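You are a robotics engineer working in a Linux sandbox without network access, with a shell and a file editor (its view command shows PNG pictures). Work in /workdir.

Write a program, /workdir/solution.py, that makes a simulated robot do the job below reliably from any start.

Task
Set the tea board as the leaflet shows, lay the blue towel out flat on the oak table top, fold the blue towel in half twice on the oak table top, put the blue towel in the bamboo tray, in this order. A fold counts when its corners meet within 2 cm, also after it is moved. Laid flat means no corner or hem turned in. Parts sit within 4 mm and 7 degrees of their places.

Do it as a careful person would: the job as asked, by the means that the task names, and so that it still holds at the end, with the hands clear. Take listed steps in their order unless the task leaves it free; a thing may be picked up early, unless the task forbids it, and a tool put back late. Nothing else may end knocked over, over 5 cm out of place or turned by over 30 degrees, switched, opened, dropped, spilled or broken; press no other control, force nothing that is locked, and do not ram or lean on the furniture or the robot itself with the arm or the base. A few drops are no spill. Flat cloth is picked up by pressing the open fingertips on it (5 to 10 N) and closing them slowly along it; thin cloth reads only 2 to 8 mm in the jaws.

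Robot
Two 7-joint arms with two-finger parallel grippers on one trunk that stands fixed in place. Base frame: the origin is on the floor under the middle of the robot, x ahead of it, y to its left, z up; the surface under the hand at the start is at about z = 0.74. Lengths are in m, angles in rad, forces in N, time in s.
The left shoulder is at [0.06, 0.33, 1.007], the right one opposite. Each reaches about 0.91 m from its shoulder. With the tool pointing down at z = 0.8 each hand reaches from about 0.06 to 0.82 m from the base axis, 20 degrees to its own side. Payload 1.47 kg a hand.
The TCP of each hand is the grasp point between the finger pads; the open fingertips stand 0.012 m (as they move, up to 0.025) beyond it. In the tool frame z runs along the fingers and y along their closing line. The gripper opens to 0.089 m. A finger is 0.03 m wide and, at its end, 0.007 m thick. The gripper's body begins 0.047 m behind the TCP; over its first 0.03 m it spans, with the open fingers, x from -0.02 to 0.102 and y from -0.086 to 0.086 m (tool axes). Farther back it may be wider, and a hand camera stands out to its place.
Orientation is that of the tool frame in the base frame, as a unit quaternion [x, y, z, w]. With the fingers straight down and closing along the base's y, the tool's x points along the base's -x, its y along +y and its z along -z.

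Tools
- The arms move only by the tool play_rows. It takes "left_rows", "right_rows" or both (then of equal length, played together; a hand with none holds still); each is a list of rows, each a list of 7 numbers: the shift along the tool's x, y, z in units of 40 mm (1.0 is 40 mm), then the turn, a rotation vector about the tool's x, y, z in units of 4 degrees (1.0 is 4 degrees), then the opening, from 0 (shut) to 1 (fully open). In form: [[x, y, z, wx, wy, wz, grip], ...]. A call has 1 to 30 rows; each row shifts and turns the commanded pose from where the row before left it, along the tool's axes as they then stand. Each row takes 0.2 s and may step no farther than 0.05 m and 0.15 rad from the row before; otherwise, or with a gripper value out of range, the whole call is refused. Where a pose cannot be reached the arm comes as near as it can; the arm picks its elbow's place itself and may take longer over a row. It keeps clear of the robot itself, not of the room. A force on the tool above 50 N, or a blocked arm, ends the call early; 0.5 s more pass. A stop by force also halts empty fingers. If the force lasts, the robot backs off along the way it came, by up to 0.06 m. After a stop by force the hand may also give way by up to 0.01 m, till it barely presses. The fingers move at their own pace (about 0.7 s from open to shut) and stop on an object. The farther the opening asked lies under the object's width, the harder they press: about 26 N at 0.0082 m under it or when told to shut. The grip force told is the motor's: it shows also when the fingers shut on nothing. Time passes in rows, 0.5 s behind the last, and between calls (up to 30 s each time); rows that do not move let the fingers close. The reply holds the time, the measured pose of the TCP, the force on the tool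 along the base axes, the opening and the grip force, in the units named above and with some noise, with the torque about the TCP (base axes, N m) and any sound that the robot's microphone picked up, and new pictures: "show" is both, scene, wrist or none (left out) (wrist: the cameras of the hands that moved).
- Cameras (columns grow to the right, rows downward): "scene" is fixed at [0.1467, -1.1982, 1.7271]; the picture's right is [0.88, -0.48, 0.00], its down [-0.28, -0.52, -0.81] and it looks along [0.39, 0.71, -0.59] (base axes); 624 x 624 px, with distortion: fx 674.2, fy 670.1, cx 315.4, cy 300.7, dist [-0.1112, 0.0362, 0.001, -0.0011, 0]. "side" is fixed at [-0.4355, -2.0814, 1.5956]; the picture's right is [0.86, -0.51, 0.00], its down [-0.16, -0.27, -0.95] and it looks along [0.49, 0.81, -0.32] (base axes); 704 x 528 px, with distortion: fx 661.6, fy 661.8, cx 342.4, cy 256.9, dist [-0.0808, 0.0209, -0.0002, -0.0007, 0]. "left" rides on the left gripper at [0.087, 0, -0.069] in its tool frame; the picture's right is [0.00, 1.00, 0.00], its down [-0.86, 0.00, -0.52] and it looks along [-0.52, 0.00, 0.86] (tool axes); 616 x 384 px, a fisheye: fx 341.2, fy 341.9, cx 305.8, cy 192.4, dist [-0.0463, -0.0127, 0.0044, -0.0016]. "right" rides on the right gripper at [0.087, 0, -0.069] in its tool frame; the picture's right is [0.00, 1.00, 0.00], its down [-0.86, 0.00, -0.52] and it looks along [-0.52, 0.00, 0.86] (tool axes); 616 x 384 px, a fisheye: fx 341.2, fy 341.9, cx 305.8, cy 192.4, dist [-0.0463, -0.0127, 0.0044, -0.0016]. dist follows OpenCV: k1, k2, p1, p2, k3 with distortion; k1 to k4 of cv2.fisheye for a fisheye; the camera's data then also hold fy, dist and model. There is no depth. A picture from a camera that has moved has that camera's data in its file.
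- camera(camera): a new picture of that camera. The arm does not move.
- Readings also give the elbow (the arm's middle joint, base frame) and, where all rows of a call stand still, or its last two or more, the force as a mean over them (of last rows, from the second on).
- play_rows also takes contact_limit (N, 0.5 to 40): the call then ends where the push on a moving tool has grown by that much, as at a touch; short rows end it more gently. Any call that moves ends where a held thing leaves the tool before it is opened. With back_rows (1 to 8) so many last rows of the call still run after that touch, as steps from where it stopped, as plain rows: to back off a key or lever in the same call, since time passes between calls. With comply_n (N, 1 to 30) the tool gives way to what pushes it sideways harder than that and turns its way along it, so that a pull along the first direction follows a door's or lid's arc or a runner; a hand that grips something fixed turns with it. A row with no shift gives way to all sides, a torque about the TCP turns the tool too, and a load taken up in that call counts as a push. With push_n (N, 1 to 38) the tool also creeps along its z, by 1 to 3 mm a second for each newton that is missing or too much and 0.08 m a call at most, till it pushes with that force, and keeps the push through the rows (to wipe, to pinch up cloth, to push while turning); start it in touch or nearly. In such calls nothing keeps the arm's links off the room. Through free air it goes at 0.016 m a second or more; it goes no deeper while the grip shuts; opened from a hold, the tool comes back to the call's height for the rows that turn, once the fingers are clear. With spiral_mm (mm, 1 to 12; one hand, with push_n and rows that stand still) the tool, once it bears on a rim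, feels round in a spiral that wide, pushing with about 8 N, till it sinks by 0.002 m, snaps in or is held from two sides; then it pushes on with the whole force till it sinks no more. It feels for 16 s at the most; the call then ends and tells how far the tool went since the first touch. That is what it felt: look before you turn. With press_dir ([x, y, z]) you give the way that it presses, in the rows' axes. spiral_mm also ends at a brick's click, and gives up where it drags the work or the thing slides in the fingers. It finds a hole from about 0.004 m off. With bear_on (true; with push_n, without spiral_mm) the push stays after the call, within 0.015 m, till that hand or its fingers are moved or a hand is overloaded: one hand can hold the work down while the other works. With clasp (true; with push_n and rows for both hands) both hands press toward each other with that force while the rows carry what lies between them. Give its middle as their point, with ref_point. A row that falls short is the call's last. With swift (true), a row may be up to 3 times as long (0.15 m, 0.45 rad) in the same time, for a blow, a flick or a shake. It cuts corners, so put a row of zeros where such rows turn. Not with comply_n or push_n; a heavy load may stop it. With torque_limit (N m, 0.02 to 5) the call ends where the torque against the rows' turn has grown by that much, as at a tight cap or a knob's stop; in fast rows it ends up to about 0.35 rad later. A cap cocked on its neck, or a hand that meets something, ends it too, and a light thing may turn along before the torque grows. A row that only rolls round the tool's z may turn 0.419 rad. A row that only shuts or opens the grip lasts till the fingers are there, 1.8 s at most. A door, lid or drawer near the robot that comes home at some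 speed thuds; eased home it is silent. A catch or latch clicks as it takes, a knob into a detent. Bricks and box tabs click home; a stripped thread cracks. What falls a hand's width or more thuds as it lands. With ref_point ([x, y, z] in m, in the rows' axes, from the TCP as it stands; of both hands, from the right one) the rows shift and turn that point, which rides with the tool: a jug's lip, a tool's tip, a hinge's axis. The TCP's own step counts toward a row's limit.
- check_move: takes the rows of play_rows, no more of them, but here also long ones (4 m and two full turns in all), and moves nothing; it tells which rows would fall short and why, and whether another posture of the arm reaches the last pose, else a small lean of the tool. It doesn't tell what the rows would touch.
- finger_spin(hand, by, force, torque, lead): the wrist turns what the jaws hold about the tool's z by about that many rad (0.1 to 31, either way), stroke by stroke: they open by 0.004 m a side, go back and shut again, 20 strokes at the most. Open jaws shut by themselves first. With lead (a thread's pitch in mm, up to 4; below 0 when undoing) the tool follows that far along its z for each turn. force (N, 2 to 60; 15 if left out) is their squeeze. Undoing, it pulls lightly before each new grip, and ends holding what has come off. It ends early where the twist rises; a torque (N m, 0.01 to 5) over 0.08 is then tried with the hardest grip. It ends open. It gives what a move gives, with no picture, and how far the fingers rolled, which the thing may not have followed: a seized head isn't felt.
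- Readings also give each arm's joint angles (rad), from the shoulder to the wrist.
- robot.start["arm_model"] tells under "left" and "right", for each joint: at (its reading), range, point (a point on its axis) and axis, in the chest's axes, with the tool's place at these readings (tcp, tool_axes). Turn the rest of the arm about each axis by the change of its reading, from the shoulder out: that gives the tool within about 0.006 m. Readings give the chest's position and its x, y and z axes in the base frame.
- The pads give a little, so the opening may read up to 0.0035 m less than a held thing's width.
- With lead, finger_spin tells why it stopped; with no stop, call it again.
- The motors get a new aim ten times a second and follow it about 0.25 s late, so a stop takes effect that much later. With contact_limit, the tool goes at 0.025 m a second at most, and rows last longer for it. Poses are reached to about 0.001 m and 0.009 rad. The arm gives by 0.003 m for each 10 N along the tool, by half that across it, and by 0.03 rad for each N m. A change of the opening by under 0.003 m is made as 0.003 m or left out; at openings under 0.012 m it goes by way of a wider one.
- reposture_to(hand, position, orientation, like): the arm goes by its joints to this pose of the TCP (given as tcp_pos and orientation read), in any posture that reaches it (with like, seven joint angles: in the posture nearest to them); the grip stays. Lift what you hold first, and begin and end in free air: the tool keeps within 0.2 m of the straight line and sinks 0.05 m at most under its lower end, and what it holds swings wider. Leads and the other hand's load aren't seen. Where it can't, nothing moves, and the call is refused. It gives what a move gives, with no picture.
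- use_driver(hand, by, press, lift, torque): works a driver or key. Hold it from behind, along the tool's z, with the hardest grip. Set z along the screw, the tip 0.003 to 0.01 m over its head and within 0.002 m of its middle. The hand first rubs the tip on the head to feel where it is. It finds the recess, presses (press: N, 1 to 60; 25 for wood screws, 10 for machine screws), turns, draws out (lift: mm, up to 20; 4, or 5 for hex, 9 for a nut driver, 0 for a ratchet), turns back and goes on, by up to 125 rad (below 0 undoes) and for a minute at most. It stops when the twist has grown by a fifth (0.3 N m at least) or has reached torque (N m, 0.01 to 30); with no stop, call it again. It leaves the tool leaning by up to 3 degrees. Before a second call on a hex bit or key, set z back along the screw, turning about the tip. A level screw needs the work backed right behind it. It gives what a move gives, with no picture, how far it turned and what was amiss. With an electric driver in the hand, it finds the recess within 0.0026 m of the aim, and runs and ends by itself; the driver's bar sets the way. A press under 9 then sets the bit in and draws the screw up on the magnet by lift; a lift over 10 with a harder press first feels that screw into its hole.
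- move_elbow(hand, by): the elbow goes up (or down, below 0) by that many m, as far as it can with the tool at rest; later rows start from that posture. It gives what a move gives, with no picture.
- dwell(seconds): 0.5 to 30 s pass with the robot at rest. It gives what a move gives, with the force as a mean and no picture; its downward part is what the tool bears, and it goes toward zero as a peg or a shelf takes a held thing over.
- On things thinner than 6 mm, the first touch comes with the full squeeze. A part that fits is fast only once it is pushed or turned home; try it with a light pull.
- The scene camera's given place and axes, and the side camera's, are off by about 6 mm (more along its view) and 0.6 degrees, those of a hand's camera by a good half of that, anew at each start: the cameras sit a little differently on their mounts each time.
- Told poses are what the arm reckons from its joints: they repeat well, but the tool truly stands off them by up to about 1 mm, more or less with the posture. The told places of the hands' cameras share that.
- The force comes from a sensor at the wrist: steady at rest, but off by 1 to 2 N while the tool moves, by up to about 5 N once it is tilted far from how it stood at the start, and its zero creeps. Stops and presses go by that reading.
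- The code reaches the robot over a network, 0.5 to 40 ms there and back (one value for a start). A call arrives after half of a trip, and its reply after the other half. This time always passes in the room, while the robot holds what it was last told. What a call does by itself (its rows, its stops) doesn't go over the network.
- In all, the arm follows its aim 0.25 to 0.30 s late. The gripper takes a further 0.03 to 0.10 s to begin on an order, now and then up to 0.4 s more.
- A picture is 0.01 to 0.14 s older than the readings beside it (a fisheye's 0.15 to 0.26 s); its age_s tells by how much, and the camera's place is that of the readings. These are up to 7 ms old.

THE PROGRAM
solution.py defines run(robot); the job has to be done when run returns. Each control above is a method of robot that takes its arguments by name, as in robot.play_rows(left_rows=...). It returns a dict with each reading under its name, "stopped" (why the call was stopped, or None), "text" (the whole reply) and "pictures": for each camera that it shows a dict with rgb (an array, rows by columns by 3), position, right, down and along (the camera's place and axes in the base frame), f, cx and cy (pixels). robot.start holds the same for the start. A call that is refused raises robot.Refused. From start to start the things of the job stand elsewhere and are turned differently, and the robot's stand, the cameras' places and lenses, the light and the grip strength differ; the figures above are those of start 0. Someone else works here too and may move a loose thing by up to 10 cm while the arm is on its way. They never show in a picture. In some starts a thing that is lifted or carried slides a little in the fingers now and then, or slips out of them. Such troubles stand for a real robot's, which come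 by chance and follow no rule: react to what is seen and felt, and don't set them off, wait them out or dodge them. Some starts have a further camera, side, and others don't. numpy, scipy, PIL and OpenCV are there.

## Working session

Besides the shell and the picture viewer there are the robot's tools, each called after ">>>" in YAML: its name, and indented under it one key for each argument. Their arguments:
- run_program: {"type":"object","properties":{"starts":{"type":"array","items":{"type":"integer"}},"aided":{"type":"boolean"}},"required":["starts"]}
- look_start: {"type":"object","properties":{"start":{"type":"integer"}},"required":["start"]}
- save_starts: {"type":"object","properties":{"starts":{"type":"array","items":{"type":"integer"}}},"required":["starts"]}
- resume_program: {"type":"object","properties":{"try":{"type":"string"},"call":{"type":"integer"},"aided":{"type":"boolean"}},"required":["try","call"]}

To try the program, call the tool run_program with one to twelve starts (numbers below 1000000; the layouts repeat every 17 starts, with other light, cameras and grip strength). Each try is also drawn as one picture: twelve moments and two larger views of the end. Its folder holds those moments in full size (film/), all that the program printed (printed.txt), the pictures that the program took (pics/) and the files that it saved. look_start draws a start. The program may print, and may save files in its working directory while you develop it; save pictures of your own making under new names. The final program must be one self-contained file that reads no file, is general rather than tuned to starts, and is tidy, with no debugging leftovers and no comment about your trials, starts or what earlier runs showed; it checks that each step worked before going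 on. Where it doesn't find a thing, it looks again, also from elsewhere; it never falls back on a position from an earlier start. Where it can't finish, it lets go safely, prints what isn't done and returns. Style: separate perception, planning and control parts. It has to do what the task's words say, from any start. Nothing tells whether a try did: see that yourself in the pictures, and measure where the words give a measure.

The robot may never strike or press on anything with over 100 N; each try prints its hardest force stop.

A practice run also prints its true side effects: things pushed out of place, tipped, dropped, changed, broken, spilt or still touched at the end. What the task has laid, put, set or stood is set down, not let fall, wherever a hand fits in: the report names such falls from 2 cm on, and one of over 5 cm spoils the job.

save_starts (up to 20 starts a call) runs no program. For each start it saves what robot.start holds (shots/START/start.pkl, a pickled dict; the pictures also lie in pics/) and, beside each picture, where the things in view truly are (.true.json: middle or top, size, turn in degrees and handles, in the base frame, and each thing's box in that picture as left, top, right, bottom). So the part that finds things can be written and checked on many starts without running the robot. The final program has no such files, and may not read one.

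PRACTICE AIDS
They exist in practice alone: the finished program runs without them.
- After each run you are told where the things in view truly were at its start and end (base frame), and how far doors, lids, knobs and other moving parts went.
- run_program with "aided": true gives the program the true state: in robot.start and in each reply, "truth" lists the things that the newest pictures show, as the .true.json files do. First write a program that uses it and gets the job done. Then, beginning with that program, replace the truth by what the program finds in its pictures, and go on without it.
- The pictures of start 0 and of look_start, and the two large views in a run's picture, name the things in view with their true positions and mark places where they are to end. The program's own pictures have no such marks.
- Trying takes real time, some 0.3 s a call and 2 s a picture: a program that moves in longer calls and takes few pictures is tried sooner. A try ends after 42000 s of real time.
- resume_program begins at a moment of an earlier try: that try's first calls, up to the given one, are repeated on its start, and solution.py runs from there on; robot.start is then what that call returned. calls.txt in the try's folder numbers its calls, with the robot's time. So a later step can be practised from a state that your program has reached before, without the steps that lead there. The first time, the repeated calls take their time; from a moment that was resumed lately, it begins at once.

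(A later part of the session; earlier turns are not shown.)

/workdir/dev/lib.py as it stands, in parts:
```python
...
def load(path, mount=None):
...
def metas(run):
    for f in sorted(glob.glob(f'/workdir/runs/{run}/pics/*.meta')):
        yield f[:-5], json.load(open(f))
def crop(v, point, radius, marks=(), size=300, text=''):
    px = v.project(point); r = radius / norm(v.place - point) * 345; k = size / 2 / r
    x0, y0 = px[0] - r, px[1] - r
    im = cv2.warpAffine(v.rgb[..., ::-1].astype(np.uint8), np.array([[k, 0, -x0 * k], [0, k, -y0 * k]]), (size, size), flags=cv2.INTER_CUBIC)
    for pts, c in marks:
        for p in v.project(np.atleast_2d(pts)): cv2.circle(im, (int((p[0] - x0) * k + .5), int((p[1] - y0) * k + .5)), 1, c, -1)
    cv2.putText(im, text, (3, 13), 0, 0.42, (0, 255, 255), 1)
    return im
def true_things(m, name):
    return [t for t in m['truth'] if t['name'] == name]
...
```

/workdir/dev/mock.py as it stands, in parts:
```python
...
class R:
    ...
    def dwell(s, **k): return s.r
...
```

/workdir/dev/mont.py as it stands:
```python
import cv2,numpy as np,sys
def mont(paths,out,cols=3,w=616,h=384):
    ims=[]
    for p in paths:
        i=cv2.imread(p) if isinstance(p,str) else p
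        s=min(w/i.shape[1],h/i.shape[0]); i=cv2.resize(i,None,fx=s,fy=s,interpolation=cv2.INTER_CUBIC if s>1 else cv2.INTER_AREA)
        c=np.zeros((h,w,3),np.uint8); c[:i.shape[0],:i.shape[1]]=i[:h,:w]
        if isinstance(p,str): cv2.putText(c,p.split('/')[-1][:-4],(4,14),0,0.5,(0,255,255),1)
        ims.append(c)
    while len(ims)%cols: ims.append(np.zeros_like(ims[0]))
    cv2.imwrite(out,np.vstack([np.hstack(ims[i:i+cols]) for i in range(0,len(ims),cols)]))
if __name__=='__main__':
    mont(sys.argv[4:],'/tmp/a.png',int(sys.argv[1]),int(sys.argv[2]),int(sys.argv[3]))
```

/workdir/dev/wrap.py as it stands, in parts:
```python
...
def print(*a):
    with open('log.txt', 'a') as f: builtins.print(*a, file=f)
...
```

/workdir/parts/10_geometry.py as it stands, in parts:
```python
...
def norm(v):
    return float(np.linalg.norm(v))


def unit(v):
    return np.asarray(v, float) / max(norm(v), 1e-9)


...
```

```bash
cd /workdir; tr() { awk -v a=$2 -v b=$3 '/^[0-9]/{on=($1>=a&&$1<=b)} on' runs/$1/trace.txt | sed -e 's/ real=[0-9]*//' -e 's/ q [-0-9. ]*//g' -e 's/ ff[0-9]*//g' | cut -c1-${4:-200}; }; tr 014_start167 139 171 | grep -v "travel\|camera" | uniq; grep camera runs/014_start167/trace.txt | tail -9
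```

```text
        towel [[0.581, 0.186, 0.748], [0.573, -0.108, 0.741], [0.289, -0.105, 0.741], [0.293, 0.183, 0.742]] open 0.97 top 0.754
140 t=231.9 taken/take/approach  | l [0.5749, 0.1713, 0.8326] F[-0.3, 0.3, 0.3] op0.0493| r [0.566, -0.0871, 0.8319] F[-0.1, -0.2, 0.2] op0.0480
        towel [[0.581, 0.186, 0.748], [0.573, -0.108, 0.741], [0.289, -0.105, 0.741], [0.293, 0.183, 0.742]] open 0.97 top 0.754
143 t=233.1 taken/take/pinch  | l [0.5732, 0.1719, 0.7912] F[-0.1, -0.2, 0.3] op0.0493| r [0.566, -0.087, 0.7907] F[0.1, -0.2, 0.4] op0.0480
        towel [[0.581, 0.186, 0.748], [0.573, -0.108, 0.741], [0.289, -0.105, 0.741], [0.293, 0.183, 0.742]] open 0.97 top 0.754
144 t=234.6 taken/take/pinch  | l [0.5737, 0.1721, 0.7676] F[0.0, 0.2, -0.1] op0.0493| r [0.5663, -0.0873, 0.7685] F[0.0, -0.2, 0.2] op0.0480
        towel [[0.581, 0.186, 0.748], [0.573, -0.108, 0.741], [0.289, -0.105, 0.741], [0.293, 0.183, 0.742]] open 0.97 top 0.754
145 t=243.6 take/pinch/jaws  | l [0.5756, 0.1707, 0.7675] F[0.9, -0.1, 6.7] op0.0065| r [0.5668, -0.0859, 0.7659] F[0.1, 0.1, 7.0] op0.0025
        towel [[0.573, 0.18, 0.757], [0.566, -0.105, 0.743], [0.303, -0.109, 0.741], [0.306, 0.186, 0.743]] open 0.95 top 0.757
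146 t=247.6 _run_code/fold/carry  | l [0.3161, 0.1658, 0.7815] F[0.2, 0.2, 0.2] op0.0020| r [0.3149, -0.085, 0.7809] F[-0.1, -0.1, 0.3] op0.0025
        towel [[0.316, 0.174, 0.774], [0.314, -0.105, 0.758], [0.284, -0.107, 0.741], [0.3, 0.187, 0.741]] open 0.49 top 0.774
147 t=249.0 fold/let_go/jaws  | l [0.3163, 0.1657, 0.7815] F[-0.1, 0.0, -0.1] op0.0348| r [0.3144, -0.0856, 0.781] F[-0.1, -0.3, 0.2] op0.0345
        towel [[0.3, 0.175, 0.769], [0.302, -0.107, 0.762], [0.28, -0.108, 0.741], [0.3, 0.186, 0.744]] open 0.50 top 0.769
148 t=250.3 _run_code/fold/let_go  | l [0.3155, 0.1654, 0.8417] F[-0.6, 0.5, -0.2] op0.0348| r [0.3148, -0.0859, 0.8412] F[-0.1, -0.4, 0.1] op0.0345
        towel [[0.293, 0.18, 0.742], [0.3, -0.107, 0.762], [0.28, -0.108, 0.741], [0.3, 0.187, 0.742]] open 0.51 top 0.762
153 t=258.2 taken/take/pinch  | r [0.3676, 0.1778, 0.7919] F[-0.3, -0.2, 0.6] op0.0480
        towel [[0.293, 0.18, 0.742], [0.3, -0.107, 0.762], [0.28, -0.108, 0.741], [0.3, 0.187, 0.742]] open 0.51 top 0.762
154 t=259.8 taken/take/pinch  | r [0.3669, 0.177, 0.7678] F[-0.2, -0.3, 0.4] op0.0480
        towel [[0.293, 0.18, 0.742], [0.3, -0.107, 0.762], [0.28, -0.108, 0.741], [0.3, 0.187, 0.742]] open 0.51 top 0.762
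155 t=268.6 take/pinch/jaws  | r [0.3677, 0.1772, 0.7668] F[0.5, -0.8, 6.3] op0.0075
        towel [[0.308, 0.203, 0.752], [0.299, -0.086, 0.762], [0.28, -0.087, 0.741], [0.311, 0.207, 0.741]] open 0.49 top 0.767
156 t=272.8 _run_code/fold/carry  | r [0.3548, -0.092, 0.7818] F[-0.1, 0.0, 0.4] op0.0075
        towel [[0.287, -0.093, 0.785], [0.281, -0.088, 0.745], [0.279, -0.087, 0.741], [0.301, -0.055, 0.754]] open 0.24 top 0.785
157 t=274.1 fold/let_go/jaws  | r [0.3549, -0.0919, 0.782] F[-0.1, 0.0, 0.5] op0.0345
        towel [[0.282, -0.115, 0.762], [0.28, -0.087, 0.744], [0.279, -0.087, 0.741], [0.29, -0.09, 0.774]] open 0.27 top 0.774
158 t=275.5 _run_code/fold/let_go  | r [0.3548, -0.0921, 0.8417] F[-0.6, -0.3, 0.1] op0.0345
        towel [[0.281, -0.12, 0.748], [0.28, -0.087, 0.746], [0.279, -0.087, 0.741], [0.285, -0.112, 0.758]] open 0.29 top 0.760
163 t=283.9 taken/take/pinch  | l [0.3638, 0.0244, 0.7901] F[0.1, -0.1, 0.2] op0.0520
        towel [[0.281, -0.12, 0.748], [0.28, -0.087, 0.746], [0.279, -0.087, 0.741], [0.285, -0.112, 0.758]] open 0.29 top 0.760
164 t=285.5 taken/take/pinch  | l [0.3629, 0.0233, 0.7673] F[-0.3, -0.2, 0.4] op0.0520
        towel [[0.281, -0.12, 0.748], [0.28, -0.087, 0.746], [0.279, -0.087, 0.741], [0.285, -0.112, 0.758]] open 0.29 top 0.759
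165 t=294.5 take/pinch/jaws  | l [0.3646, 0.0226, 0.7688] F[0.6, 0.8, 7.0] op0.0075
        towel [[0.284, -0.105, 0.747], [0.283, -0.076, 0.747], [0.281, -0.076, 0.741], [0.29, -0.09, 0.759]] open 0.24 top 0.775
166 t=299.9 stow/carry_middle/carry  | l [0.38, 0.2578, 0.9593] F[-0.7, -0.2, -0.4] op0.0032
        towel [[0.319, 0.235, 0.804], [0.326, 0.251, 0.81], [0.313, 0.275, 0.816], [0.326, 0.225, 0.818]] open 0.08 top 0.960
167 t=303.2 stow/carry_middle/carry  | l [0.3798, 0.4194, 0.7909] F[-0.3, -0.3, 0.1] op0.0032
        towel [[0.31, 0.299, 0.749], [0.313, 0.325, 0.747], [0.309, 0.332, 0.746], [0.312, 0.308, 0.76]] open 0.24 top 0.792
168 t=304.6 stow/let_go/jaws  | l [0.3798, 0.4193, 0.7909] F[0.0, -0.3, -0.3] op0.0405
        towel [[0.31, 0.299, 0.75], [0.313, 0.325, 0.747], [0.309, 0.332, 0.746], [0.312, 0.308, 0.76]] open 0.26 top 0.788
169 t=306.0 _run_code/stow/let_go  | l [0.3791, 0.4191, 0.8508] F[-0.1, -0.2, -0.1] op0.0405
        towel [[0.31, 0.299, 0.75], [0.313, 0.325, 0.747], [0.309, 0.332, 0.746], [0.312, 0.307, 0.76]] open 0.28 top 0.775
127 camera pics/155_left.png take/<genexpr>/view
138 camera pics/168_right.png look/view_of/view
141 camera pics/171_right.png take/<genexpr>/view
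142 camera pics/172_left.png take/<genexpr>/view
150 camera pics/181_right.png look/view_of/view
152 camera pics/184_right.png take/<genexpr>/view
160 camera pics/193_right.png look/view_of/view
162 camera pics/195_left.png take/<genexpr>/view
171 camera pics/205_right.png look/view_of/view
```

```bash
cd /workdir; P=runs/014_start167/pics; python3 dev/mont.py 3 616 384 $P/171_right.png $P/172_left.png $P/181_right.png $P/184_right.png $P/193_right.png $P/195_left.png $P/205_right.png $(ls runs/014_start167/film/*.png | tail -2); ls runs/014_start167/film $P | tail -40 | tr '\n' ' '
```

```text
133_right.png 137_right.json 137_right.meta 137_right.png 138_left.json 138_left.meta 138_left.png 150_right.json 150_right.meta 150_right.png 154_right.json 154_right.meta 154_right.png 155_left.json 155_left.meta 155_left.png 168_right.json 168_right.meta 168_right.png 171_right.json 171_right.meta 171_right.png 172_left.json 172_left.meta 172_left.png 181_right.json 181_right.meta 181_right.png 184_right.json 184_right.meta 184_right.png 193_right.json 193_right.meta 193_right.png 195_left.json 195_left.meta 195_left.png 205_right.json 205_right.meta 205_right.png 
```

View /tmp/a.png

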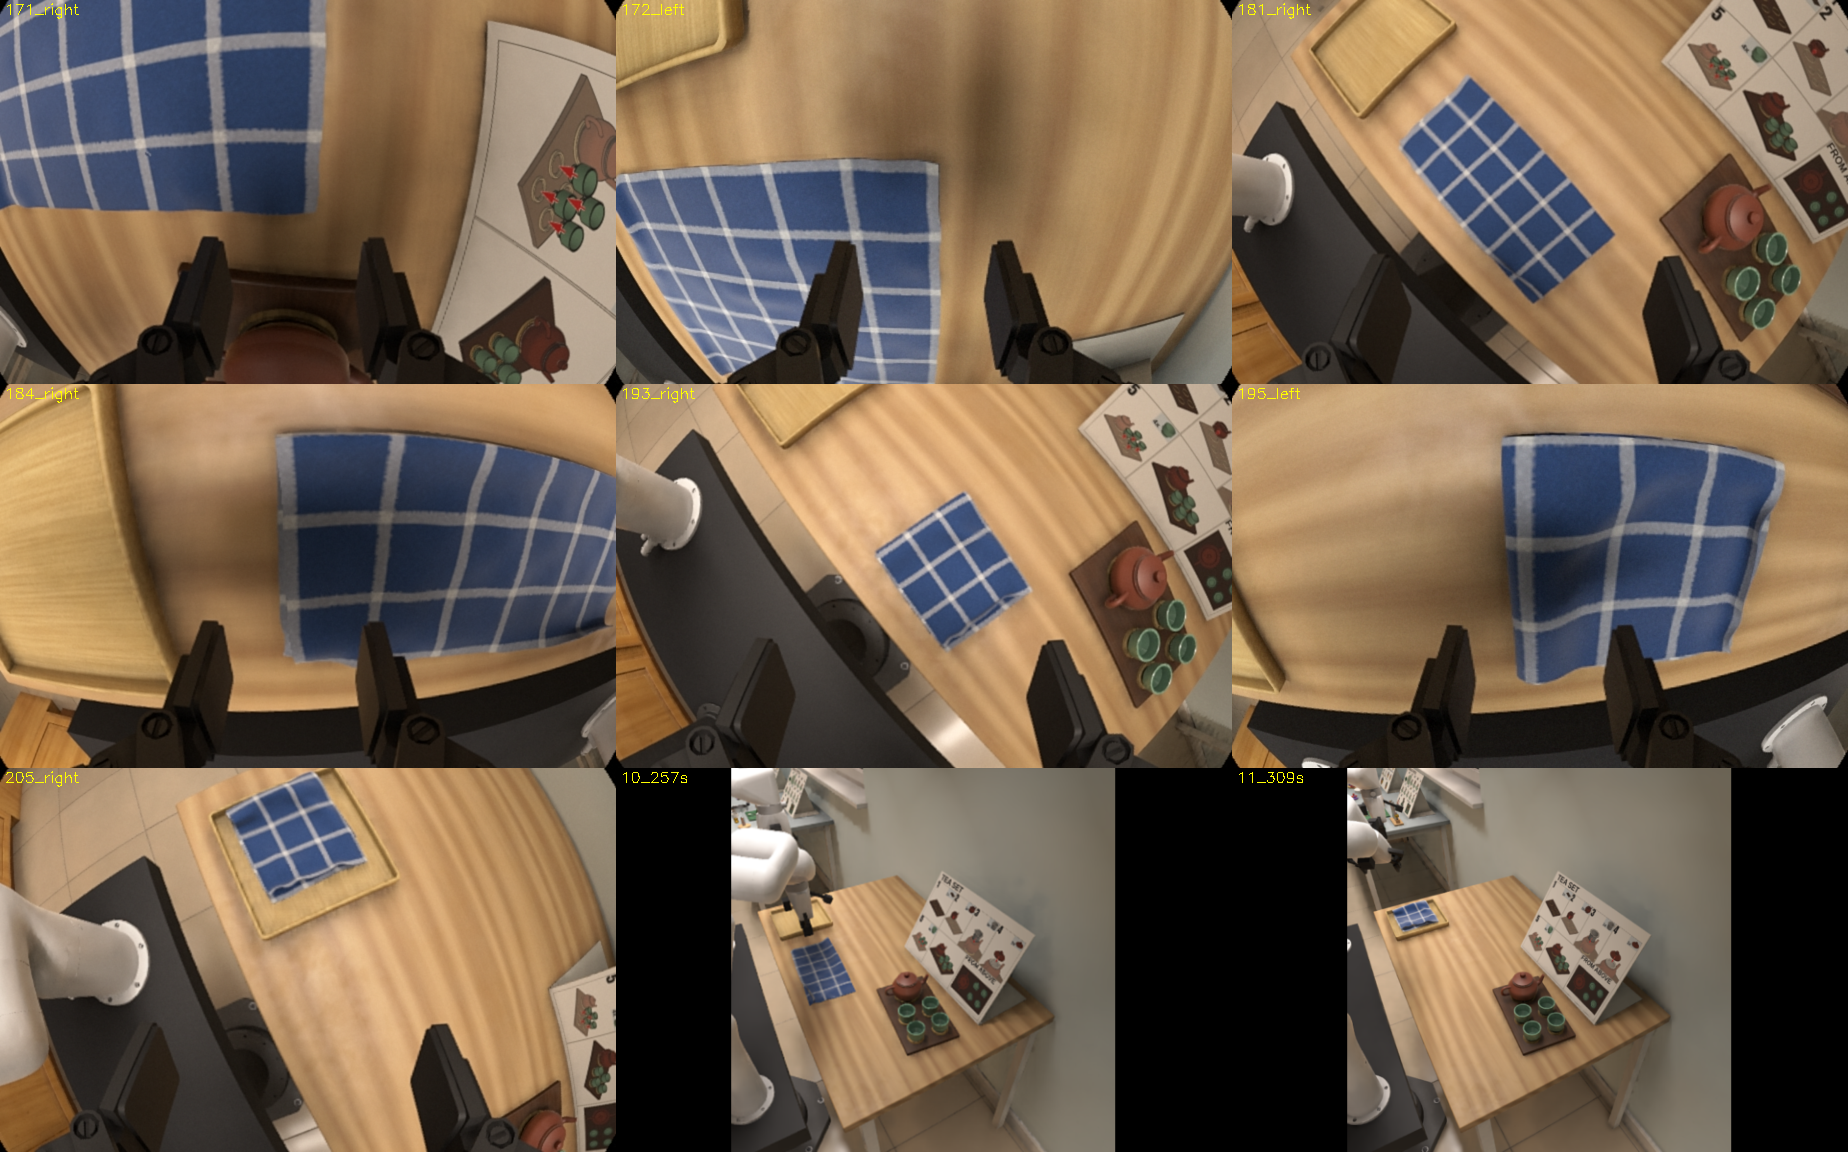

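```bash
cd /workdir; cat > dev/tr.py <<'E'
import sys, re, numpy as np
run, a, b = sys.argv[1], int(sys.argv[2]), int(sys.argv[3])
L = open(f'/workdir/runs/{run}/trace.txt').read().split('\n'); last = None
for l, nx in zip(L, L[1:]):
    if not l[:1].isdigit() or not a <= int(l.split()[0]) <= b or ' camera ' in l or 'travel' in l: continue
    w = l.split(); s = '%s %-9s' % (w[0], w[3].split('/')[-1])
    for h, p, F, op in re.findall(r'\| (\w) (\[.*?\]) F(\[.*?\]) op([\d.]+)', l):
        s += ' %s(%d %d %d) F%.0f op%.1f' % (h, *(np.array(eval(p)) * 1000 - [0, 0, 740]), eval(F)[2], float(op) * 1000)
    if nx.startswith('   '):
        C = np.array(eval(nx[nx.index('[['):nx.index(']]') + 2])) * 1000 - [0, 0, 740]
        t = ' '.join('(%d %d %d)' % tuple(np.round(c)) for c in C) + ' top%d' % round(float(nx.split()[-1]) * 1000 - 740)
        if t == last and 'stopped' not in l and '!!' not in l and 'jaws' not in l: continue
        s += ' | ' + t; last = t
    if 'stopped' in l: s += ' STOP ' + l[l.index('stopped'):][8:60]
    if '!!' in l: s += ' ' + l[l.index('!!'):][:140]
    print(s)
E
python3 dev/tr.py 014_start106 170 206; echo; python3 dev/tr.py 014_start124 155 190; echo; python3 dev/tr.py 014_start144 181 220;  echo; python3 dev/tr.py 014_start113 198 237
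```

```text
171 approach  l(586 221 93) F0 op48.4 r(610 -41 93) F0 op48.1 | (622 -58 1) (340 -83 1) (313 213 1) (594 234 2) top16
176 jaws      l(587 222 26) F7 op4.3 r(611 -41 26) F7 op3.5 | (613 -59 3) (362 -82 1) (332 214 1) (587 234 2) top15
177 carry     l(326 202 39) F0 op2.3 r(348 -63 36) F-0 op2.3 | (361 -80 16) (359 -82 1) (331 214 1) (337 215 18) top30
178 jaws      l(326 202 39) F0 op34.5 r(348 -63 36) F-1 op34.5 | (355 -77 28) (358 -82 1) (329 214 1) (332 208 33) top33
179 let_go    l(326 202 99) F0 op34.5 r(348 -63 97) F-0 op34.5 | (339 -82 13) (358 -82 1) (328 214 1) (316 213 15) top15
188 pinch     r(385 213 27) F0 op48.4 | (339 -82 12) (358 -82 1) (328 214 1) (316 213 15) top15
189 jaws      r(386 215 27) F7 op8.7 | (340 -57 13) (358 -58 1) (334 226 1) (326 233 16) top19
190 carry     r(409 -66 37) F1 op4.1 | (335 -75 5) (357 -70 1) (379 -53 44) (353 -73 45) top48
191 jaws      r(409 -66 37) F1 op34.8 | (335 -76 1) (357 -70 1) (376 -15 36) (344 -96 6) top36
192 let_go    r(409 -67 96) F1 op34.8 | (335 -75 1) (357 -70 1) (370 -74 37) (339 -96 4) top37
198 pinch     l(405 56 50) F0 op51.6 | (335 -75 1) (357 -70 1) (370 -74 36) (339 -96 4) top36
200 jaws      l(406 56 27) F6 op10.4 | (335 -65 1) (357 -60 1) (366 -60 35) (340 -85 3) top35
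201 carry     l(379 260 220) F-0 op10.4 | (413 199 1) (337 284 60) (330 240 76) (427 192 1) top211
202 carry     l(383 421 50) F0 op10.4 | (420 201 1) (355 351 8) (322 309 23) (446 217 2) top52
203 jaws      l(383 421 50) F0 op40.0 | (420 201 3) (355 350 7) (323 305 26) (445 215 1) top52
204 let_go    l(383 421 110) F0 op40.3 | (420 201 2) (355 350 7) (324 306 27) (445 215 1) top52

157 approach  l(569 -19 91) F0 op48.8 r(339 -115 92) F0 op48.0 | (482 251 11) (589 -17 3) (329 -129 1) (215 141 1) top16
161 pinch     l(570 -18 27) F0 op48.8 r(339 -115 28) F1 op48.0 | (482 251 11) (594 -15 1) (329 -129 1) (215 141 1) top16
162 jaws      l(571 -19 25) F7 op2.0 r(340 -114 26) F8 op2.4 | (494 238 7) (583 -15 29) (327 -120 1) (224 125 1) top29
163 carry     l(477 219 41) F0 op2.0 r(240 120 41) F0 op2.4 | (493 238 8) (489 224 45) (227 114 17) (224 126 1) top45
164 jaws      l(478 219 41) F0 op34.8 r(239 120 41) F0 op34.4 | (493 238 7) (483 234 38) (232 125 31) (224 125 1) top38
165 let_go    l(459 266 102) F-0 op34.8 r(222 166 101) F1 op34.4 | (494 239 5) (484 257 8) (218 138 16) (224 125 1) top16
173 jaws      l(513 184 26) F7 op3.6 | (517 232 9) (496 255 17) (242 149 16) (247 136 1) top29
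174 carry     l(264 83 41) F0 op3.6 | (284 112 29) (221 138 35) (235 156 7) (243 136 1) top50
175 jaws      l(264 83 41) F0 op34.4 | (268 116 45) (205 128 9) (235 156 7) (244 136 1) top45
176 let_go    l(217 63 101) F0 op34.4 | (213 108 25) (198 135 1) (235 155 8) (244 136 1) top25
183 jaws      l(368 123 28) F8 op10.8 | (231 119 21) (210 137 1) (247 158 8) (255 138 1) top27
184 carry     l(223 412 228) F-0 op10.4 | (211 469 78) (212 378 1) (304 282 14) (238 460 84) top225
185 carry     l(393 410 51) F-0 op10.4 | (278 479 11) (180 412 -32) (304 276 9) (306 453 6) top56
186 jaws      l(393 411 51) F-0 op40.4 | (276 478 7) (182 413 -35) (304 276 9) (306 453 6) top52
187 let_go    l(393 411 112) F-0 op40.4 | (276 479 7) (182 413 -35) (304 276 9) (306 453 6) top50

182 approach  l(567 79 92) F0 op46.4 r(563 -172 93) F0 op48.4 | (570 99 13) (575 -190 1) (289 -195 1) (295 102 5) top16
187 jaws      l(569 77 26) F7 op2.0 r(564 -170 26) F7 op9.2 | (569 97 9) (560 -182 16) (303 -198 1) (309 101 2) top16
188 carry     l(308 80 40) F0 op2.0 r(301 -178 40) F0 op9.2 | (317 100 25) (303 -191 29) (300 -196 1) (304 100 1) top29
189 jaws      l(308 79 40) F0 op34.8 r(300 -177 41) F0 op34.8 | (306 91 14) (292 -189 29) (297 -196 1) (305 100 1) top32
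190 let_go    l(288 84 41) F0 op34.8 r(267 -181 42) F0 op34.8 | (307 94 4) (284 -193 7) (296 -196 1) (305 100 1) top19 !! left hand out of reach, approached as far as the arm can: row 2 (row 2: the arm would meet the robot's body; short by 0.013 m and 0.0 rad
193 let_go    l(290 80 41) F0 op34.8 r(267 -177 44) F0 op34.8 | (307 94 4) (284 -193 7) (296 -196 1) (305 100 1) top19 !! left hand out of reach, approached as far as the arm can: row 1 (row 1: the arm would meet the robot's body; short by 0.016 m and 0.0 rad
196 let_go    l(291 79 41) F-0 op34.8 r(266 -176 44) F0 op34.8 | (307 94 4) (284 -193 7) (296 -196 1) (305 100 1) top19 !! left hand out of reach, approached as far as the arm can: row 1 (row 1: the arm would meet the robot's body; short by 0.017 m and 0.0 rad
203 pinch     r(364 86 27) F0 op48.0 | (302 95 1) (284 -193 8) (296 -196 1) (305 100 1) top19
204 jaws      r(366 87 26) F7 op8.4 | (300 116 1) (284 -172 7) (296 -176 1) (318 120 1) top23
205 carry     r(354 -190 39) F0 op3.2 | (297 -200 1) (282 -171 10) (293 -171 1) (327 -155 40) top41
206 jaws      r(354 -190 38) F0 op35.2 | (293 -200 1) (282 -171 10) (293 -171 1) (306 -194 35) top36
207 let_go    r(352 -241 98) F-0 op35.2 | (292 -200 1) (281 -171 10) (293 -171 1) (301 -202 20) top36
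214 jaws      l(363 -54 27) F6 op10.0 | (282 -183 1) (282 -159 11) (294 -159 1) (302 -182 16) top37
215 carry     l(378 152 224) F0 op9.2 | (345 42 1) (478 121 1) (320 156 79) (320 126 68) top214
216 carry     l(380 317 51) F0 op9.2 | (331 87 1) (484 129 1) (319 214 6) (310 191 15) top46
217 jaws      l(380 317 51) F0 op40.4 | (331 86 1) (484 129 1) (318 214 6) (309 191 15) top45
218 let_go    l(380 316 112) F0 op40.4 | (331 86 1) (484 129 1) (318 214 6) (309 191 15) top46

199 approach  l(523 152 93) F0 op49.2 r(522 -104 93) F0 op48.0 | (534 169 2) (530 -121 4) (245 -124 4) (238 163 1) top15
203 pinch     l(522 152 27) F0 op49.2 r(522 -104 27) F0 op48.0 | (534 169 2) (530 -121 5) (245 -124 4) (238 163 1) top15
204 jaws      l(523 151 26) F8 op2.9 r(523 -102 26) F7 op8.4 | (524 167 1) (526 -113 5) (263 -125 1) (260 164 1) top16
205 carry     l(291 152 67) F0 op2.9 r(276 -109 51) F1 op1.9 | (303 169 46) (286 -117 33) (263 -125 2) (260 163 1) top56 !! left hand out of reach, approached as far as the arm can: row 15 (row 15: the arm would meet the robot's body; short by 0.022 m and 0.0 r
206 raise_elbow l(291 152 67) F0 op2.9 | (303 169 46) (287 -116 33) (263 -125 2) (260 163 1) top56
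207 _rejoin   l(292 152 67) F1 op2.9 r(297 -107 70) F0 op1.9 | (305 169 47) (308 -114 52) (263 -125 2) (260 163 1) top63
208 carry     l(292 152 67) F1 op2.9 r(277 -107 55) F0 op1.9 | (305 169 47) (288 -114 37) (263 -125 2) (260 163 1) top58 !! left hand out of reach, approached as far as the arm can: row 1 (row 1: the arm would meet the robot's body; short by 0.024 m and 0.0 rad
209 raise_elbow l(292 152 67) F1 op2.9 | (305 169 47) (289 -115 38) (263 -125 2) (260 163 1) top58
210 _rejoin   l(293 152 70) F1 op2.9 r(296 -107 70) F0 op1.9 | (305 168 49) (307 -114 52) (263 -125 2) (260 163 1) top64
211 carry     l(291 152 70) F0 op2.9 r(277 -107 55) F0 op1.9 | (304 169 49) (288 -114 37) (263 -125 2) (260 163 1) top60 !! left hand out of reach, approached as far as the arm can: row 1 (row 1: the arm would meet the robot's body; short by 0.022 m and 0.0 rad
212 jaws      l(291 152 70) F1 op34.8 r(277 -107 55) F0 op35.2 | (271 167 26) (288 -105 32) (263 -125 2) (259 165 1) top35
213 let_go    l(291 151 129) F0 op34.8 r(277 -107 115) F0 op35.2 | (271 167 26) (268 -113 18) (260 -124 1) (259 165 1) top26
221 jaws      r(332 163 26) F7 op8.4 | (277 182 34) (272 -93 18) (264 -105 1) (265 186 1) top34
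222 carry     r(332 -117 38) F-0 op5.6 | (266 -113 45) (265 -103 11) (261 -105 1) (270 -89 36) top45
223 jaws      r(332 -116 38) F0 op34.8 | (261 -138 19) (262 -106 7) (261 -105 1) (262 -114 31) top37
224 let_go    r(332 -116 99) F0 op34.8 | (259 -140 1) (261 -106 3) (261 -105 1) (258 -123 19) top20
231 jaws      l(336 8 28) F8 op12.7 | (264 -124 1) (263 -95 4) (264 -94 1) (263 -106 20) top31
232 carry     l(328 209 220) F-0 op12.4 | (272 220 56) (261 208 80) (259 229 78) (266 191 81) top221
233 carry     l(331 371 51) F1 op12.4 | (273 254 6) (262 291 13) (258 302 6) (267 272 24) top55
234 jaws      l(331 371 51) F0 op39.6 | (272 254 6) (262 291 12) (258 302 6) (267 272 24) top50
235 let_go    l(332 371 110) F0 op39.6 | (273 254 6) (262 290 13) (258 302 6) (267 272 22) top36
```

```bash
cd /workdir; cat > solution.py <<'E'
import time, os
def run(robot):
    t0 = time.time()
    print('cwd', os.getcwd(), 'state readable', os.path.exists('/workdir/runs/014_start167/state/138.pkl'), sorted(robot.start)[:40])
    for _ in range(2): robot.dwell(seconds=3)
    print('from %.0f to %.0f' % (t0 % 10000, time.time() % 10000))
E
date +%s | cut -c7-
```

```text
7543
```

>>> resume_program:
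  try: "014_start167"
  call: 8
  aided: true

```text
start 167: the program ran to its end; ended at 20 s after 2 calls; force stops 0; side effects: none; picture: runs/015_start167/film.png
truly, at the start (base frame, m): tea board middle [0.543, -0.286, 0.748], turned -97.0 degrees; clay teapot middle [0.347, -0.382, 0.772], turned -90.0 degrees; tea infuser middle [0.476, -0.091, 0.759], turned 125.0 degrees; teapot lid middle [0.388, -0.274, 0.756], turned -62.0 degrees; tea cup middle [0.343, -0.135, 0.76], turned 107.0 degrees; tea cup middle [0.357, -0.026, 0.76], turned 153.0 degrees; tea cup middle [0.3, -0.286, 0.76], turned -10.0 degrees; tea cup middle [0.381, -0.467, 0.76], turned 6.0 degrees; blue towel middle [0.49, 0.079, 0.757], its own corners [[0.514, 0.137, 0.749], [0.532, 0.014, 0.741], [0.373, 0.009, 0.741], [0.468, 0.205, 0.741]], 31% lying open; oak table top top [0.565, 0.01, 0.74], turned -90.0 degrees; cloth tray top [0.38, 0.36, 0.745], turned -90.0 degrees; bamboo tray middle [0.38, 0.36, 0.751], turned -90.0 degrees; tea set leaflet middle [0.762, -0.204, 0.873], turned -88.0 degrees
truly, at the end (base frame, m): tea board middle [0.543, -0.286, 0.748], turned -97.0 degrees; clay teapot middle [0.347, -0.382, 0.772], turned -90.0 degrees; tea infuser middle [0.476, -0.091, 0.759], turned 125.0 degrees; teapot lid middle [0.388, -0.274, 0.756], turned -62.0 degrees; tea cup middle [0.343, -0.135, 0.76], turned 107.0 degrees; tea cup middle [0.357, -0.026, 0.76], turned 153.0 degrees; tea cup middle [0.3, -0.286, 0.76], turned -10.0 degrees; tea cup middle [0.381, -0.467, 0.76], turned 6.0 degrees; blue towel middle [0.49, 0.079, 0.757], its own corners [[0.514, 0.137, 0.749], [0.532, 0.014, 0.741], [0.373, 0.009, 0.741], [0.468,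 0.205, 0.741]], 31% lying open; oak table top top [0.565, 0.01, 0.74], turned -90.0 degrees; cloth tray top [0.38, 0.36, 0.745], turned -90.0 degrees; tea set leaflet middle [0.762, -0.204, 0.873], turned -88.0 degrees; bamboo tray middle [0.38, 0.36, 0.751], turned -90.0 degrees
cwd /workdir/runs/015_start167 state readable True ['arm_model', 'chest axes', 'chest position', 'left_elbow', 'left_finger_force', 'left_force', 'left_joint angles', 'left_moment', 'left_opening', 'left_orientation', 'left_tcp_pos', 'pictures', 'right_elbow', 'right_finger_force', 'right_force', 'right_joint angles', 'right_moment', 'right_opening', 'right_orientation', 'right_tcp_pos', 'stopped', 'taken', 'text', 'time', 'truth']
from 7622 to 7638
```

>>> resume_program:
  try: "014_start128"
  call: 8
  aided: true

```text
start 128: the program ran to its end; ended at 20 s after 2 calls; force stops 0; side effects: none; picture: runs/016_start128/film.png
truly, at the start (base frame, m): tea board middle [0.527, -0.21, 0.748], turned 91.0 degrees; clay teapot middle [0.302, -0.382, 0.772], turned -122.0 degrees; tea infuser middle [0.276, -0.227, 0.759], turned -69.0 degrees; teapot lid middle [0.371, -0.246, 0.756], turned 93.0 degrees; tea cup middle [0.48, 0.006, 0.76], turned 49.0 degrees; tea cup middle [0.397, -0.083, 0.76], turned -171.0 degrees; tea cup middle [0.316, 0.069, 0.76], turned -101.0 degrees; tea cup middle [0.318, -0.096, 0.76], turned 136.0 degrees; blue towel middle [0.421, 0.157, 0.758], its own corners [[0.467, 0.205, 0.741], [0.452, 0.084, 0.741], [0.404, 0.15, 0.781], [0.41, 0.29, 0.741]], 28% lying open; oak table top top [0.565, 0.06, 0.74], turned -90.0 degrees; cloth tray top [0.38, 0.41, 0.745], turned -90.0 degrees; bamboo tray middle [0.38, 0.41, 0.751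], turned -90.0 degrees
truly, at the end (base frame, m): tea board middle [0.527, -0.21, 0.748], turned 91.0 degrees; clay teapot middle [0.302, -0.382, 0.772], turned -122.0 degrees; tea infuser middle [0.276, -0.227, 0.759], turned -69.0 degrees; teapot lid middle [0.371, -0.246, 0.756], turned 93.0 degrees; tea cup middle [0.48, 0.006, 0.76], turned 49.0 degrees; tea cup middle [0.397, -0.083, 0.76], turned -171.0 degrees; tea cup middle [0.316, 0.069, 0.76], turned -101.0 degrees; tea cup middle [0.318, -0.096, 0.76], turned 136.0 degrees; blue towel middle [0.421, 0.157, 0.758], its own corners [[0.467, 0.205, 0.741], [0.452, 0.084, 0.741], [0.404, 0.15, 0.781], [0.41, 0.29, 0.741]], 28% lying open; oak table top top [0.565, 0.06, 0.74], turned -90.0 degrees; cloth tray top [0.38, 0.41, 0.745], turned -90.0 degrees; tea set leaflet middle [0.743, -0.18, 0.873], turned -93.0 degrees; bamboo tray middle [0.38, 0.41, 0.751], turned -90.0 degrees
cwd /workdir/runs/016_start128 state readable True ['arm_model', 'chest axes', 'chest position', 'left_elbow', 'left_finger_force', 'left_force', 'left_joint angles', 'left_moment', 'left_opening', 'left_orientation', 'left_tcp_pos', 'pictures', 'right_elbow', 'right_finger_force', 'right_force', 'right_joint angles', 'right_moment', 'right_opening', 'right_orientation', 'right_tcp_pos', 'stopped', 'taken', 'text', 'time', 'truth']
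from 7736 to 7755
```

```bash
cd /workdir
cat > dev/close.py <<'E'
exec(open('/workdir/dev/lib.py').read())
ims = []
for s in sys.argv[3:]:
    for f, m in metas(f'{sys.argv[1]}_start{s}'):
        if sys.argv[2] not in m['who'] or not m['truth']: continue
        t = true_things(m, 'blue towel')
        if not t or t[0]['lies_open'] < 0.9: continue
        v = load(f); C = np.array(t[0]['own_corners']); i = np.argmin(np.linalg.norm(C - m['tcp'], axis=1))
        ims.append(crop(v, C[i] + 0.02 * unit(C.mean(0) - C[i]), 0.06, [(C[i], (0, 0, 255))], 230, '%s %d c%d z%d' % (s, m['call'], i, round(C[i, 2] * 1000 - 740))))
mont(ims[:48], '/tmp/a.png', 8, 230, 230)
E
python3 dev/close.py 014 take 102 156 120 144 106 113
```

```text
(no output)
```

View /tmp/a.png

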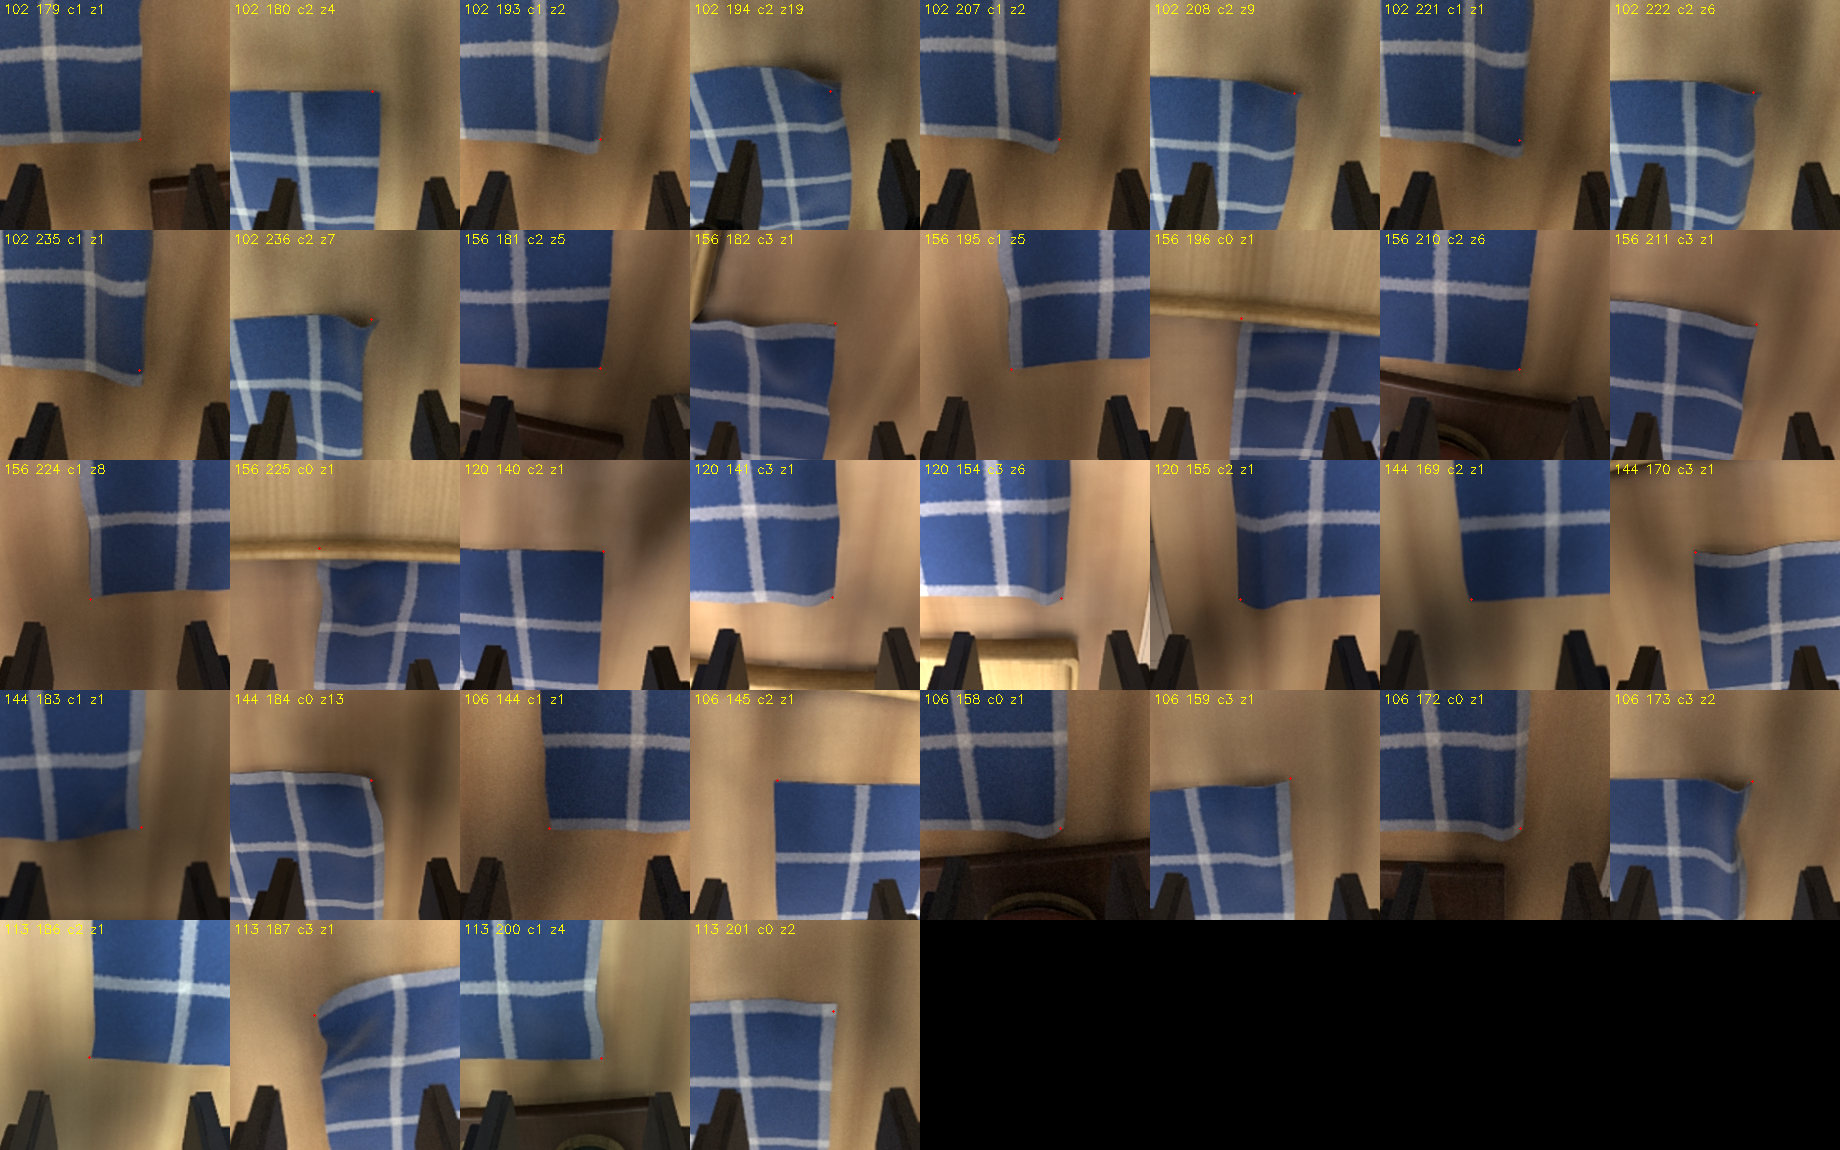

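```bash
cd /workdir; cat dev/ana13.py | head -40; grep -n "def study" -A45 dev/exp6.py | cut -c1-220; python3 dev/ana13.py 2>&1 | grep -v "^ph\|^ad" | head -50
```

```text
import json,glob,numpy as np
R=[]
for f in sorted(glob.glob('runs/013_*/log.txt')):
    for l in open(f):
        if l.startswith('S '):
            d=json.loads(l[2:]); d['run']=f.split('/')[1]; R.append(d)
print(len(R))
def tab(name,key,rs=R):
    print('--',name)
    g={}
    for r in rs: g.setdefault(key(r),[]).append(r)
    for k in sorted(g):
        v=g[k]; print('  ',k,len(v),'ok %.2f'%np.mean([r['o2']>=.0014 for r in v]),'any %.2f'%np.mean([r['o2']>=.0007 for r in v]),'o2 med %.4f'%np.median([r['o2'] for r in v]))
tab('run',lambda r:(r['run'],r['hand']))
tab('style',lambda r:r['style'])
tab('gap',lambda r:(r['style'],round(r['gap'],3)))
tab('depth',lambda r:(r['style'],round(r['depth']*100)))
tab('depth gap',lambda r:(r['gap']>0,round(r['depth']*100)))
tab('tilt',lambda r:(r['gap']>0,r['tilt']))
tab('push',lambda r:(r['push'],r['rows']))
tab('lat',lambda r:round(r['lat']*200)/200,[r for r in R if r['style']=='ph'])
print()
for r in sorted(R,key=lambda r:(r['style'],r['gap']>0,r['depth'])):
    print(r['run'][9:],r['hand'][0],r['i'],r['style'],r['depth'],round(r['gap'],3),r['tilt'],r['lat'],r['push'],r['rows'],'lies',r['lies'],'cz',r['cz'],'z0',r['z0'],r['f0'],'z1',r['z1'],r['o1'],r['o2'],r['rel'],r['pic'][5:8])
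173:def study_corner(e, hand, i):
174-    v = e.st.view(hand); C = np.array(e.spy.towel()['own_corners'])
175-    c = C[i, :2]; g = plane_grid((-.05, -.05), (.05, .05), .001)
176-    a, b = C[(i + 1) % 4, :2] - c, C[i - 1, :2] - c
177-    if e.spy.towel()['lies_open'] > 0.8: return c, angle_of(unit(a) + unit(b))
178-    t, seen = v.sample(at(c + g, 0.741))
179-    mk = (t[..., 2] < -0.25) & seen & (np.linalg.norm(g, axis=-1) < 0.04)
180-    return c, angle_of(g[mk].mean(0)) if mk.sum() > 100 else angle_of(a + b)
181:def study(e, rounds):
182-    rng = np.random.default_rng(START); A = e.A
183-    c, t = e.look('study'); E = e.exposed(c); C = e.C[:, :2]
184-    pairs = [(i, (i + 1) % 4) for i in range(4) if norm(C[i] - C[(i + 1) % 4]) > 0.19]
185-    def good(p):
186-        r, l = sorted(p, key=lambda i: C[i][1])
187-        return (r in E) + (l in E) + abs(unit(C[r] - C[l])[1]) + 10 * min(0.04, e.room[map_cells(C[r])], e.room[map_cells(C[l])]) - 5 * max(0, norm(C[r] - SHOULDER['right'][:2]) - 0.68)
188-    r, l = sorted(max(pairs, key=good), key=lambda i: C[i][1]); idx = {'right': r, 'left': l}
189-    for h in idx:
190-        y = {'right': -1.5 * math.pi, 'left': 1.5 * math.pi}[h]
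191-        e.st.travel(h, Pose(at(C[idx[h]], 0.85), allowed_yaw(h, C[idx[h]], y)), 0.07, ceiling=0.13)
192-    for n in range(rounds):
193-        if time.time() - T0 > 1700: break
194-        push, rows = [(5, 7), (7, 7), (10, 7), (7, 14), (7, 4)][rng.integers(5)]
195-        poses, ops, info, outs = {}, {}, {}, {}
196-        for h, i in idx.items():
197-            cc, a = study_corner(e, h, i)
198-            for _ in range(12):
199-                style = ['ad', 'ph', 'ph'][rng.integers(3)]; depth = round(rng.uniform(0.018, 0.06) + 0.008 * (style == 'ad'), 3)
200-                gap = [0.012, 0.012, -0.012][rng.integers(3)] - (0.008 if style == 'ad' else 0); tilt = [0.0, 0.03, -0.04][rng.integers(3)] if gap > 0 else 0.0
201-                lat = round(rng.uniform(0.008, 0.025), 3); sg = rng.choice([-1, 1])
202-                op = depth + gap
203-                if op < 0.022: continue
204-                inw = a if style == 'ad' else a + sg * math.pi / 4
205-                p = cc + heading(inw) * (depth - op / 2) + (0 if style == 'ad' else lat * heading(a - sg * math.pi / 4))
206-                lo, hi = yaw_range(h, p); want = {'right': -1.5 * math.pi, 'left': 1.5 * math.pi}[h]
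207-                yaw = min([y for y in wrap(inw + math.pi / 2, math.pi) + math.pi * np.arange(-3, 4) if lo <= y <= hi], key=lambda y: abs(y - want))
208-                q = Pose(at(p, 0.74), yaw, heading(inw) * tilt); q = q.shifted(-TIP * q.axes[:, 2])
209-                if hand_room(q, op, e.clutter) > 0.002:
210-                    poses[h], ops[h] = q, op; outs[h] = heading(a)
211-                    info[h] = dict(hand=h, i=i, style=style, depth=depth, gap=gap, tilt=tilt, lat=lat, push=push, rows=rows, lies=e.spy.towel()['lies_open'], cz=e.spy.towel()['own_corners'][i][2]); break
212-        if not poses: continue
213-        A.move({h: [q.shifted(0.04 * UP), q.shifted(0.008 * UP)] for h, q in poses.items()}, openings=ops, speed=0.12)
214-        A.jaws(ops, rows=2, push_n=push)
215-        for h in poses: info[h]['z0'] = round(1000 * (A.pose(h).p[2] - 0.74 - finger_reach(ops[h])), 1); info[h]['f0'] = A.force(h)[2]
216-        A.jaws(dict.fromkeys(poses, 0.0), rows=rows, after=1, push_n=push)
217-        for h in poses: info[h]['z1'] = round(1000 * (A.pose(h).p[2] - 0.765), 1); info[h]['o1'] = A.opening(h); e.st.view(h); info[h]['pic'] = sorted(_glob.glob('pics/*.png'))[-1]
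218-        A.move({h: [A.pose(h).shifted(at(-0.008 * outs[h], 0.035))] for h in poses}, speed=0.1, rest=1)
219-        for h in poses:
220-            e.st.view(h); info[h]['o2'] = A.opening(h)
221-            info[h]['rel'] = np.round(1000 * (np.array(e.spy.towel()['own_corners'][idx[h]]) - e.H.tips(h)) @ A.pose(h).axes).tolist()
222-            print('S', json.dumps(info[h]))
223-        A.move({h: [q.shifted(at(-0.008 * outs[h], 0.008))] for h, q in poses.items()}, speed=0.1)
224-        A.jaws({h: max(ops[h], 0.05) for h in poses}, rows=1)
225-        A.move({h: [q.shifted(0.07 * UP)] for h, q in poses.items()}, speed=0.2)
226-def run(robot):
113
-- run
   ('013_start13', 'left') 7 ok 0.86 any 0.86 o2 med 0.0027
   ('013_start13', 'right') 7 ok 1.00 any 1.00 o2 med 0.0035
   ('013_start22', 'left') 3 ok 0.67 any 0.67 o2 med 0.0020
   ('013_start22', 'right') 3 ok 0.67 any 0.67 o2 med 0.0017
   ('013_start30', 'left') 4 ok 1.00 any 1.00 o2 med 0.0023
   ('013_start30', 'right') 4 ok 0.50 any 0.50 o2 med 0.0011
   ('013_start39', 'left') 4 ok 0.75 any 0.75 o2 med 0.0019
   ('013_start39', 'right') 4 ok 1.00 any 1.00 o2 med 0.0026
   ('013_start47', 'left') 4 ok 0.50 any 0.50 o2 med 0.0012
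   ('013_start47', 'right') 4 ok 1.00 any 1.00 o2 med 0.0026
   ('013_start5', 'left') 5 ok 0.80 any 0.80 o2 med 0.0028
   ('013_start5', 'right') 5 ok 0.80 any 0.80 o2 med 0.0024
   ('013_start56', 'left') 9 ok 0.89 any 0.89 o2 med 0.0023
   ('013_start56', 'right') 5 ok 1.00 any 1.00 o2 med 0.0023
   ('013_start64', 'left') 4 ok 0.25 any 0.25 o2 med 0.0000
   ('013_start64', 'right') 4 ok 1.00 any 1.00 o2 med 0.0031
   ('013_start73', 'left') 6 ok 1.00 any 1.00 o2 med 0.0030
   ('013_start73', 'right') 6 ok 0.67 any 0.67 o2 med 0.0022
   ('013_start90', 'left') 7 ok 1.00 any 1.00 o2 med 0.0024
   ('013_start90', 'right') 5 ok 1.00 any 1.00 o2 med 0.0032
   ('013_start98', 'left') 7 ok 0.57 any 0.57 o2 med 0.0019
   ('013_start98', 'right') 6 ok 1.00 any 1.00 o2 med 0.0030
-- style
   ad 39 ok 0.82 any 0.82 o2 med 0.0024
   ph 74 ok 0.84 any 0.84 o2 med 0.0024
-- gap
   ('ad', -0.02) 8 ok 0.62 any 0.62 o2 med 0.0021
   ('ad', 0.004) 31 ok 0.87 any 0.87 o2 med 0.0027
   ('ph', -0.012) 15 ok 0.67 any 0.67 o2 med 0.0024
   ('ph', 0.012) 59 ok 0.88 any 0.88 o2 med 0.0024
-- depth
   ('ad', 3) 7 ok 0.86 any 0.86 o2 med 0.0026
   ('ad', 4) 9 ok 1.00 any 1.00 o2 med 0.0028
   ('ad', 5) 9 ok 0.67 any 0.67 o2 med 0.0020
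   ('ad', 6) 11 ok 0.82 any 0.82 o2 med 0.0024
   ('ad', 7) 3 ok 0.67 any 0.67 o2 med 0.0032
   ('ph', 2) 8 ok 0.38 any 0.38 o2 med 0.0000
   ('ph', 3) 12 ok 1.00 any 1.00 o2 med 0.0024
   ('ph', 4) 22 ok 0.82 any 0.82 o2 med 0.0023
   ('ph', 5) 16 ok 0.94 any 0.94 o2 med 0.0027
   ('ph', 6) 16 ok 0.88 any 0.88 o2 med 0.0032
-- depth gap
   (False, 4) 7 ok 0.57 any 0.57 o2 med 0.0016
   (False, 5) 9 ok 0.67 any 0.67 o2 med 0.0024
   (False, 6) 7 ok 0.71 any 0.71 o2 med 0.0023
   (True, 2) 8 ok 0.38 any 0.38 o2 med 0.0000
   (True, 3) 19 ok 0.95 any 0.95 o2 med 0.0024
   (True, 4) 24 ok 0.96 any 0.96 o2 med 0.0027
```

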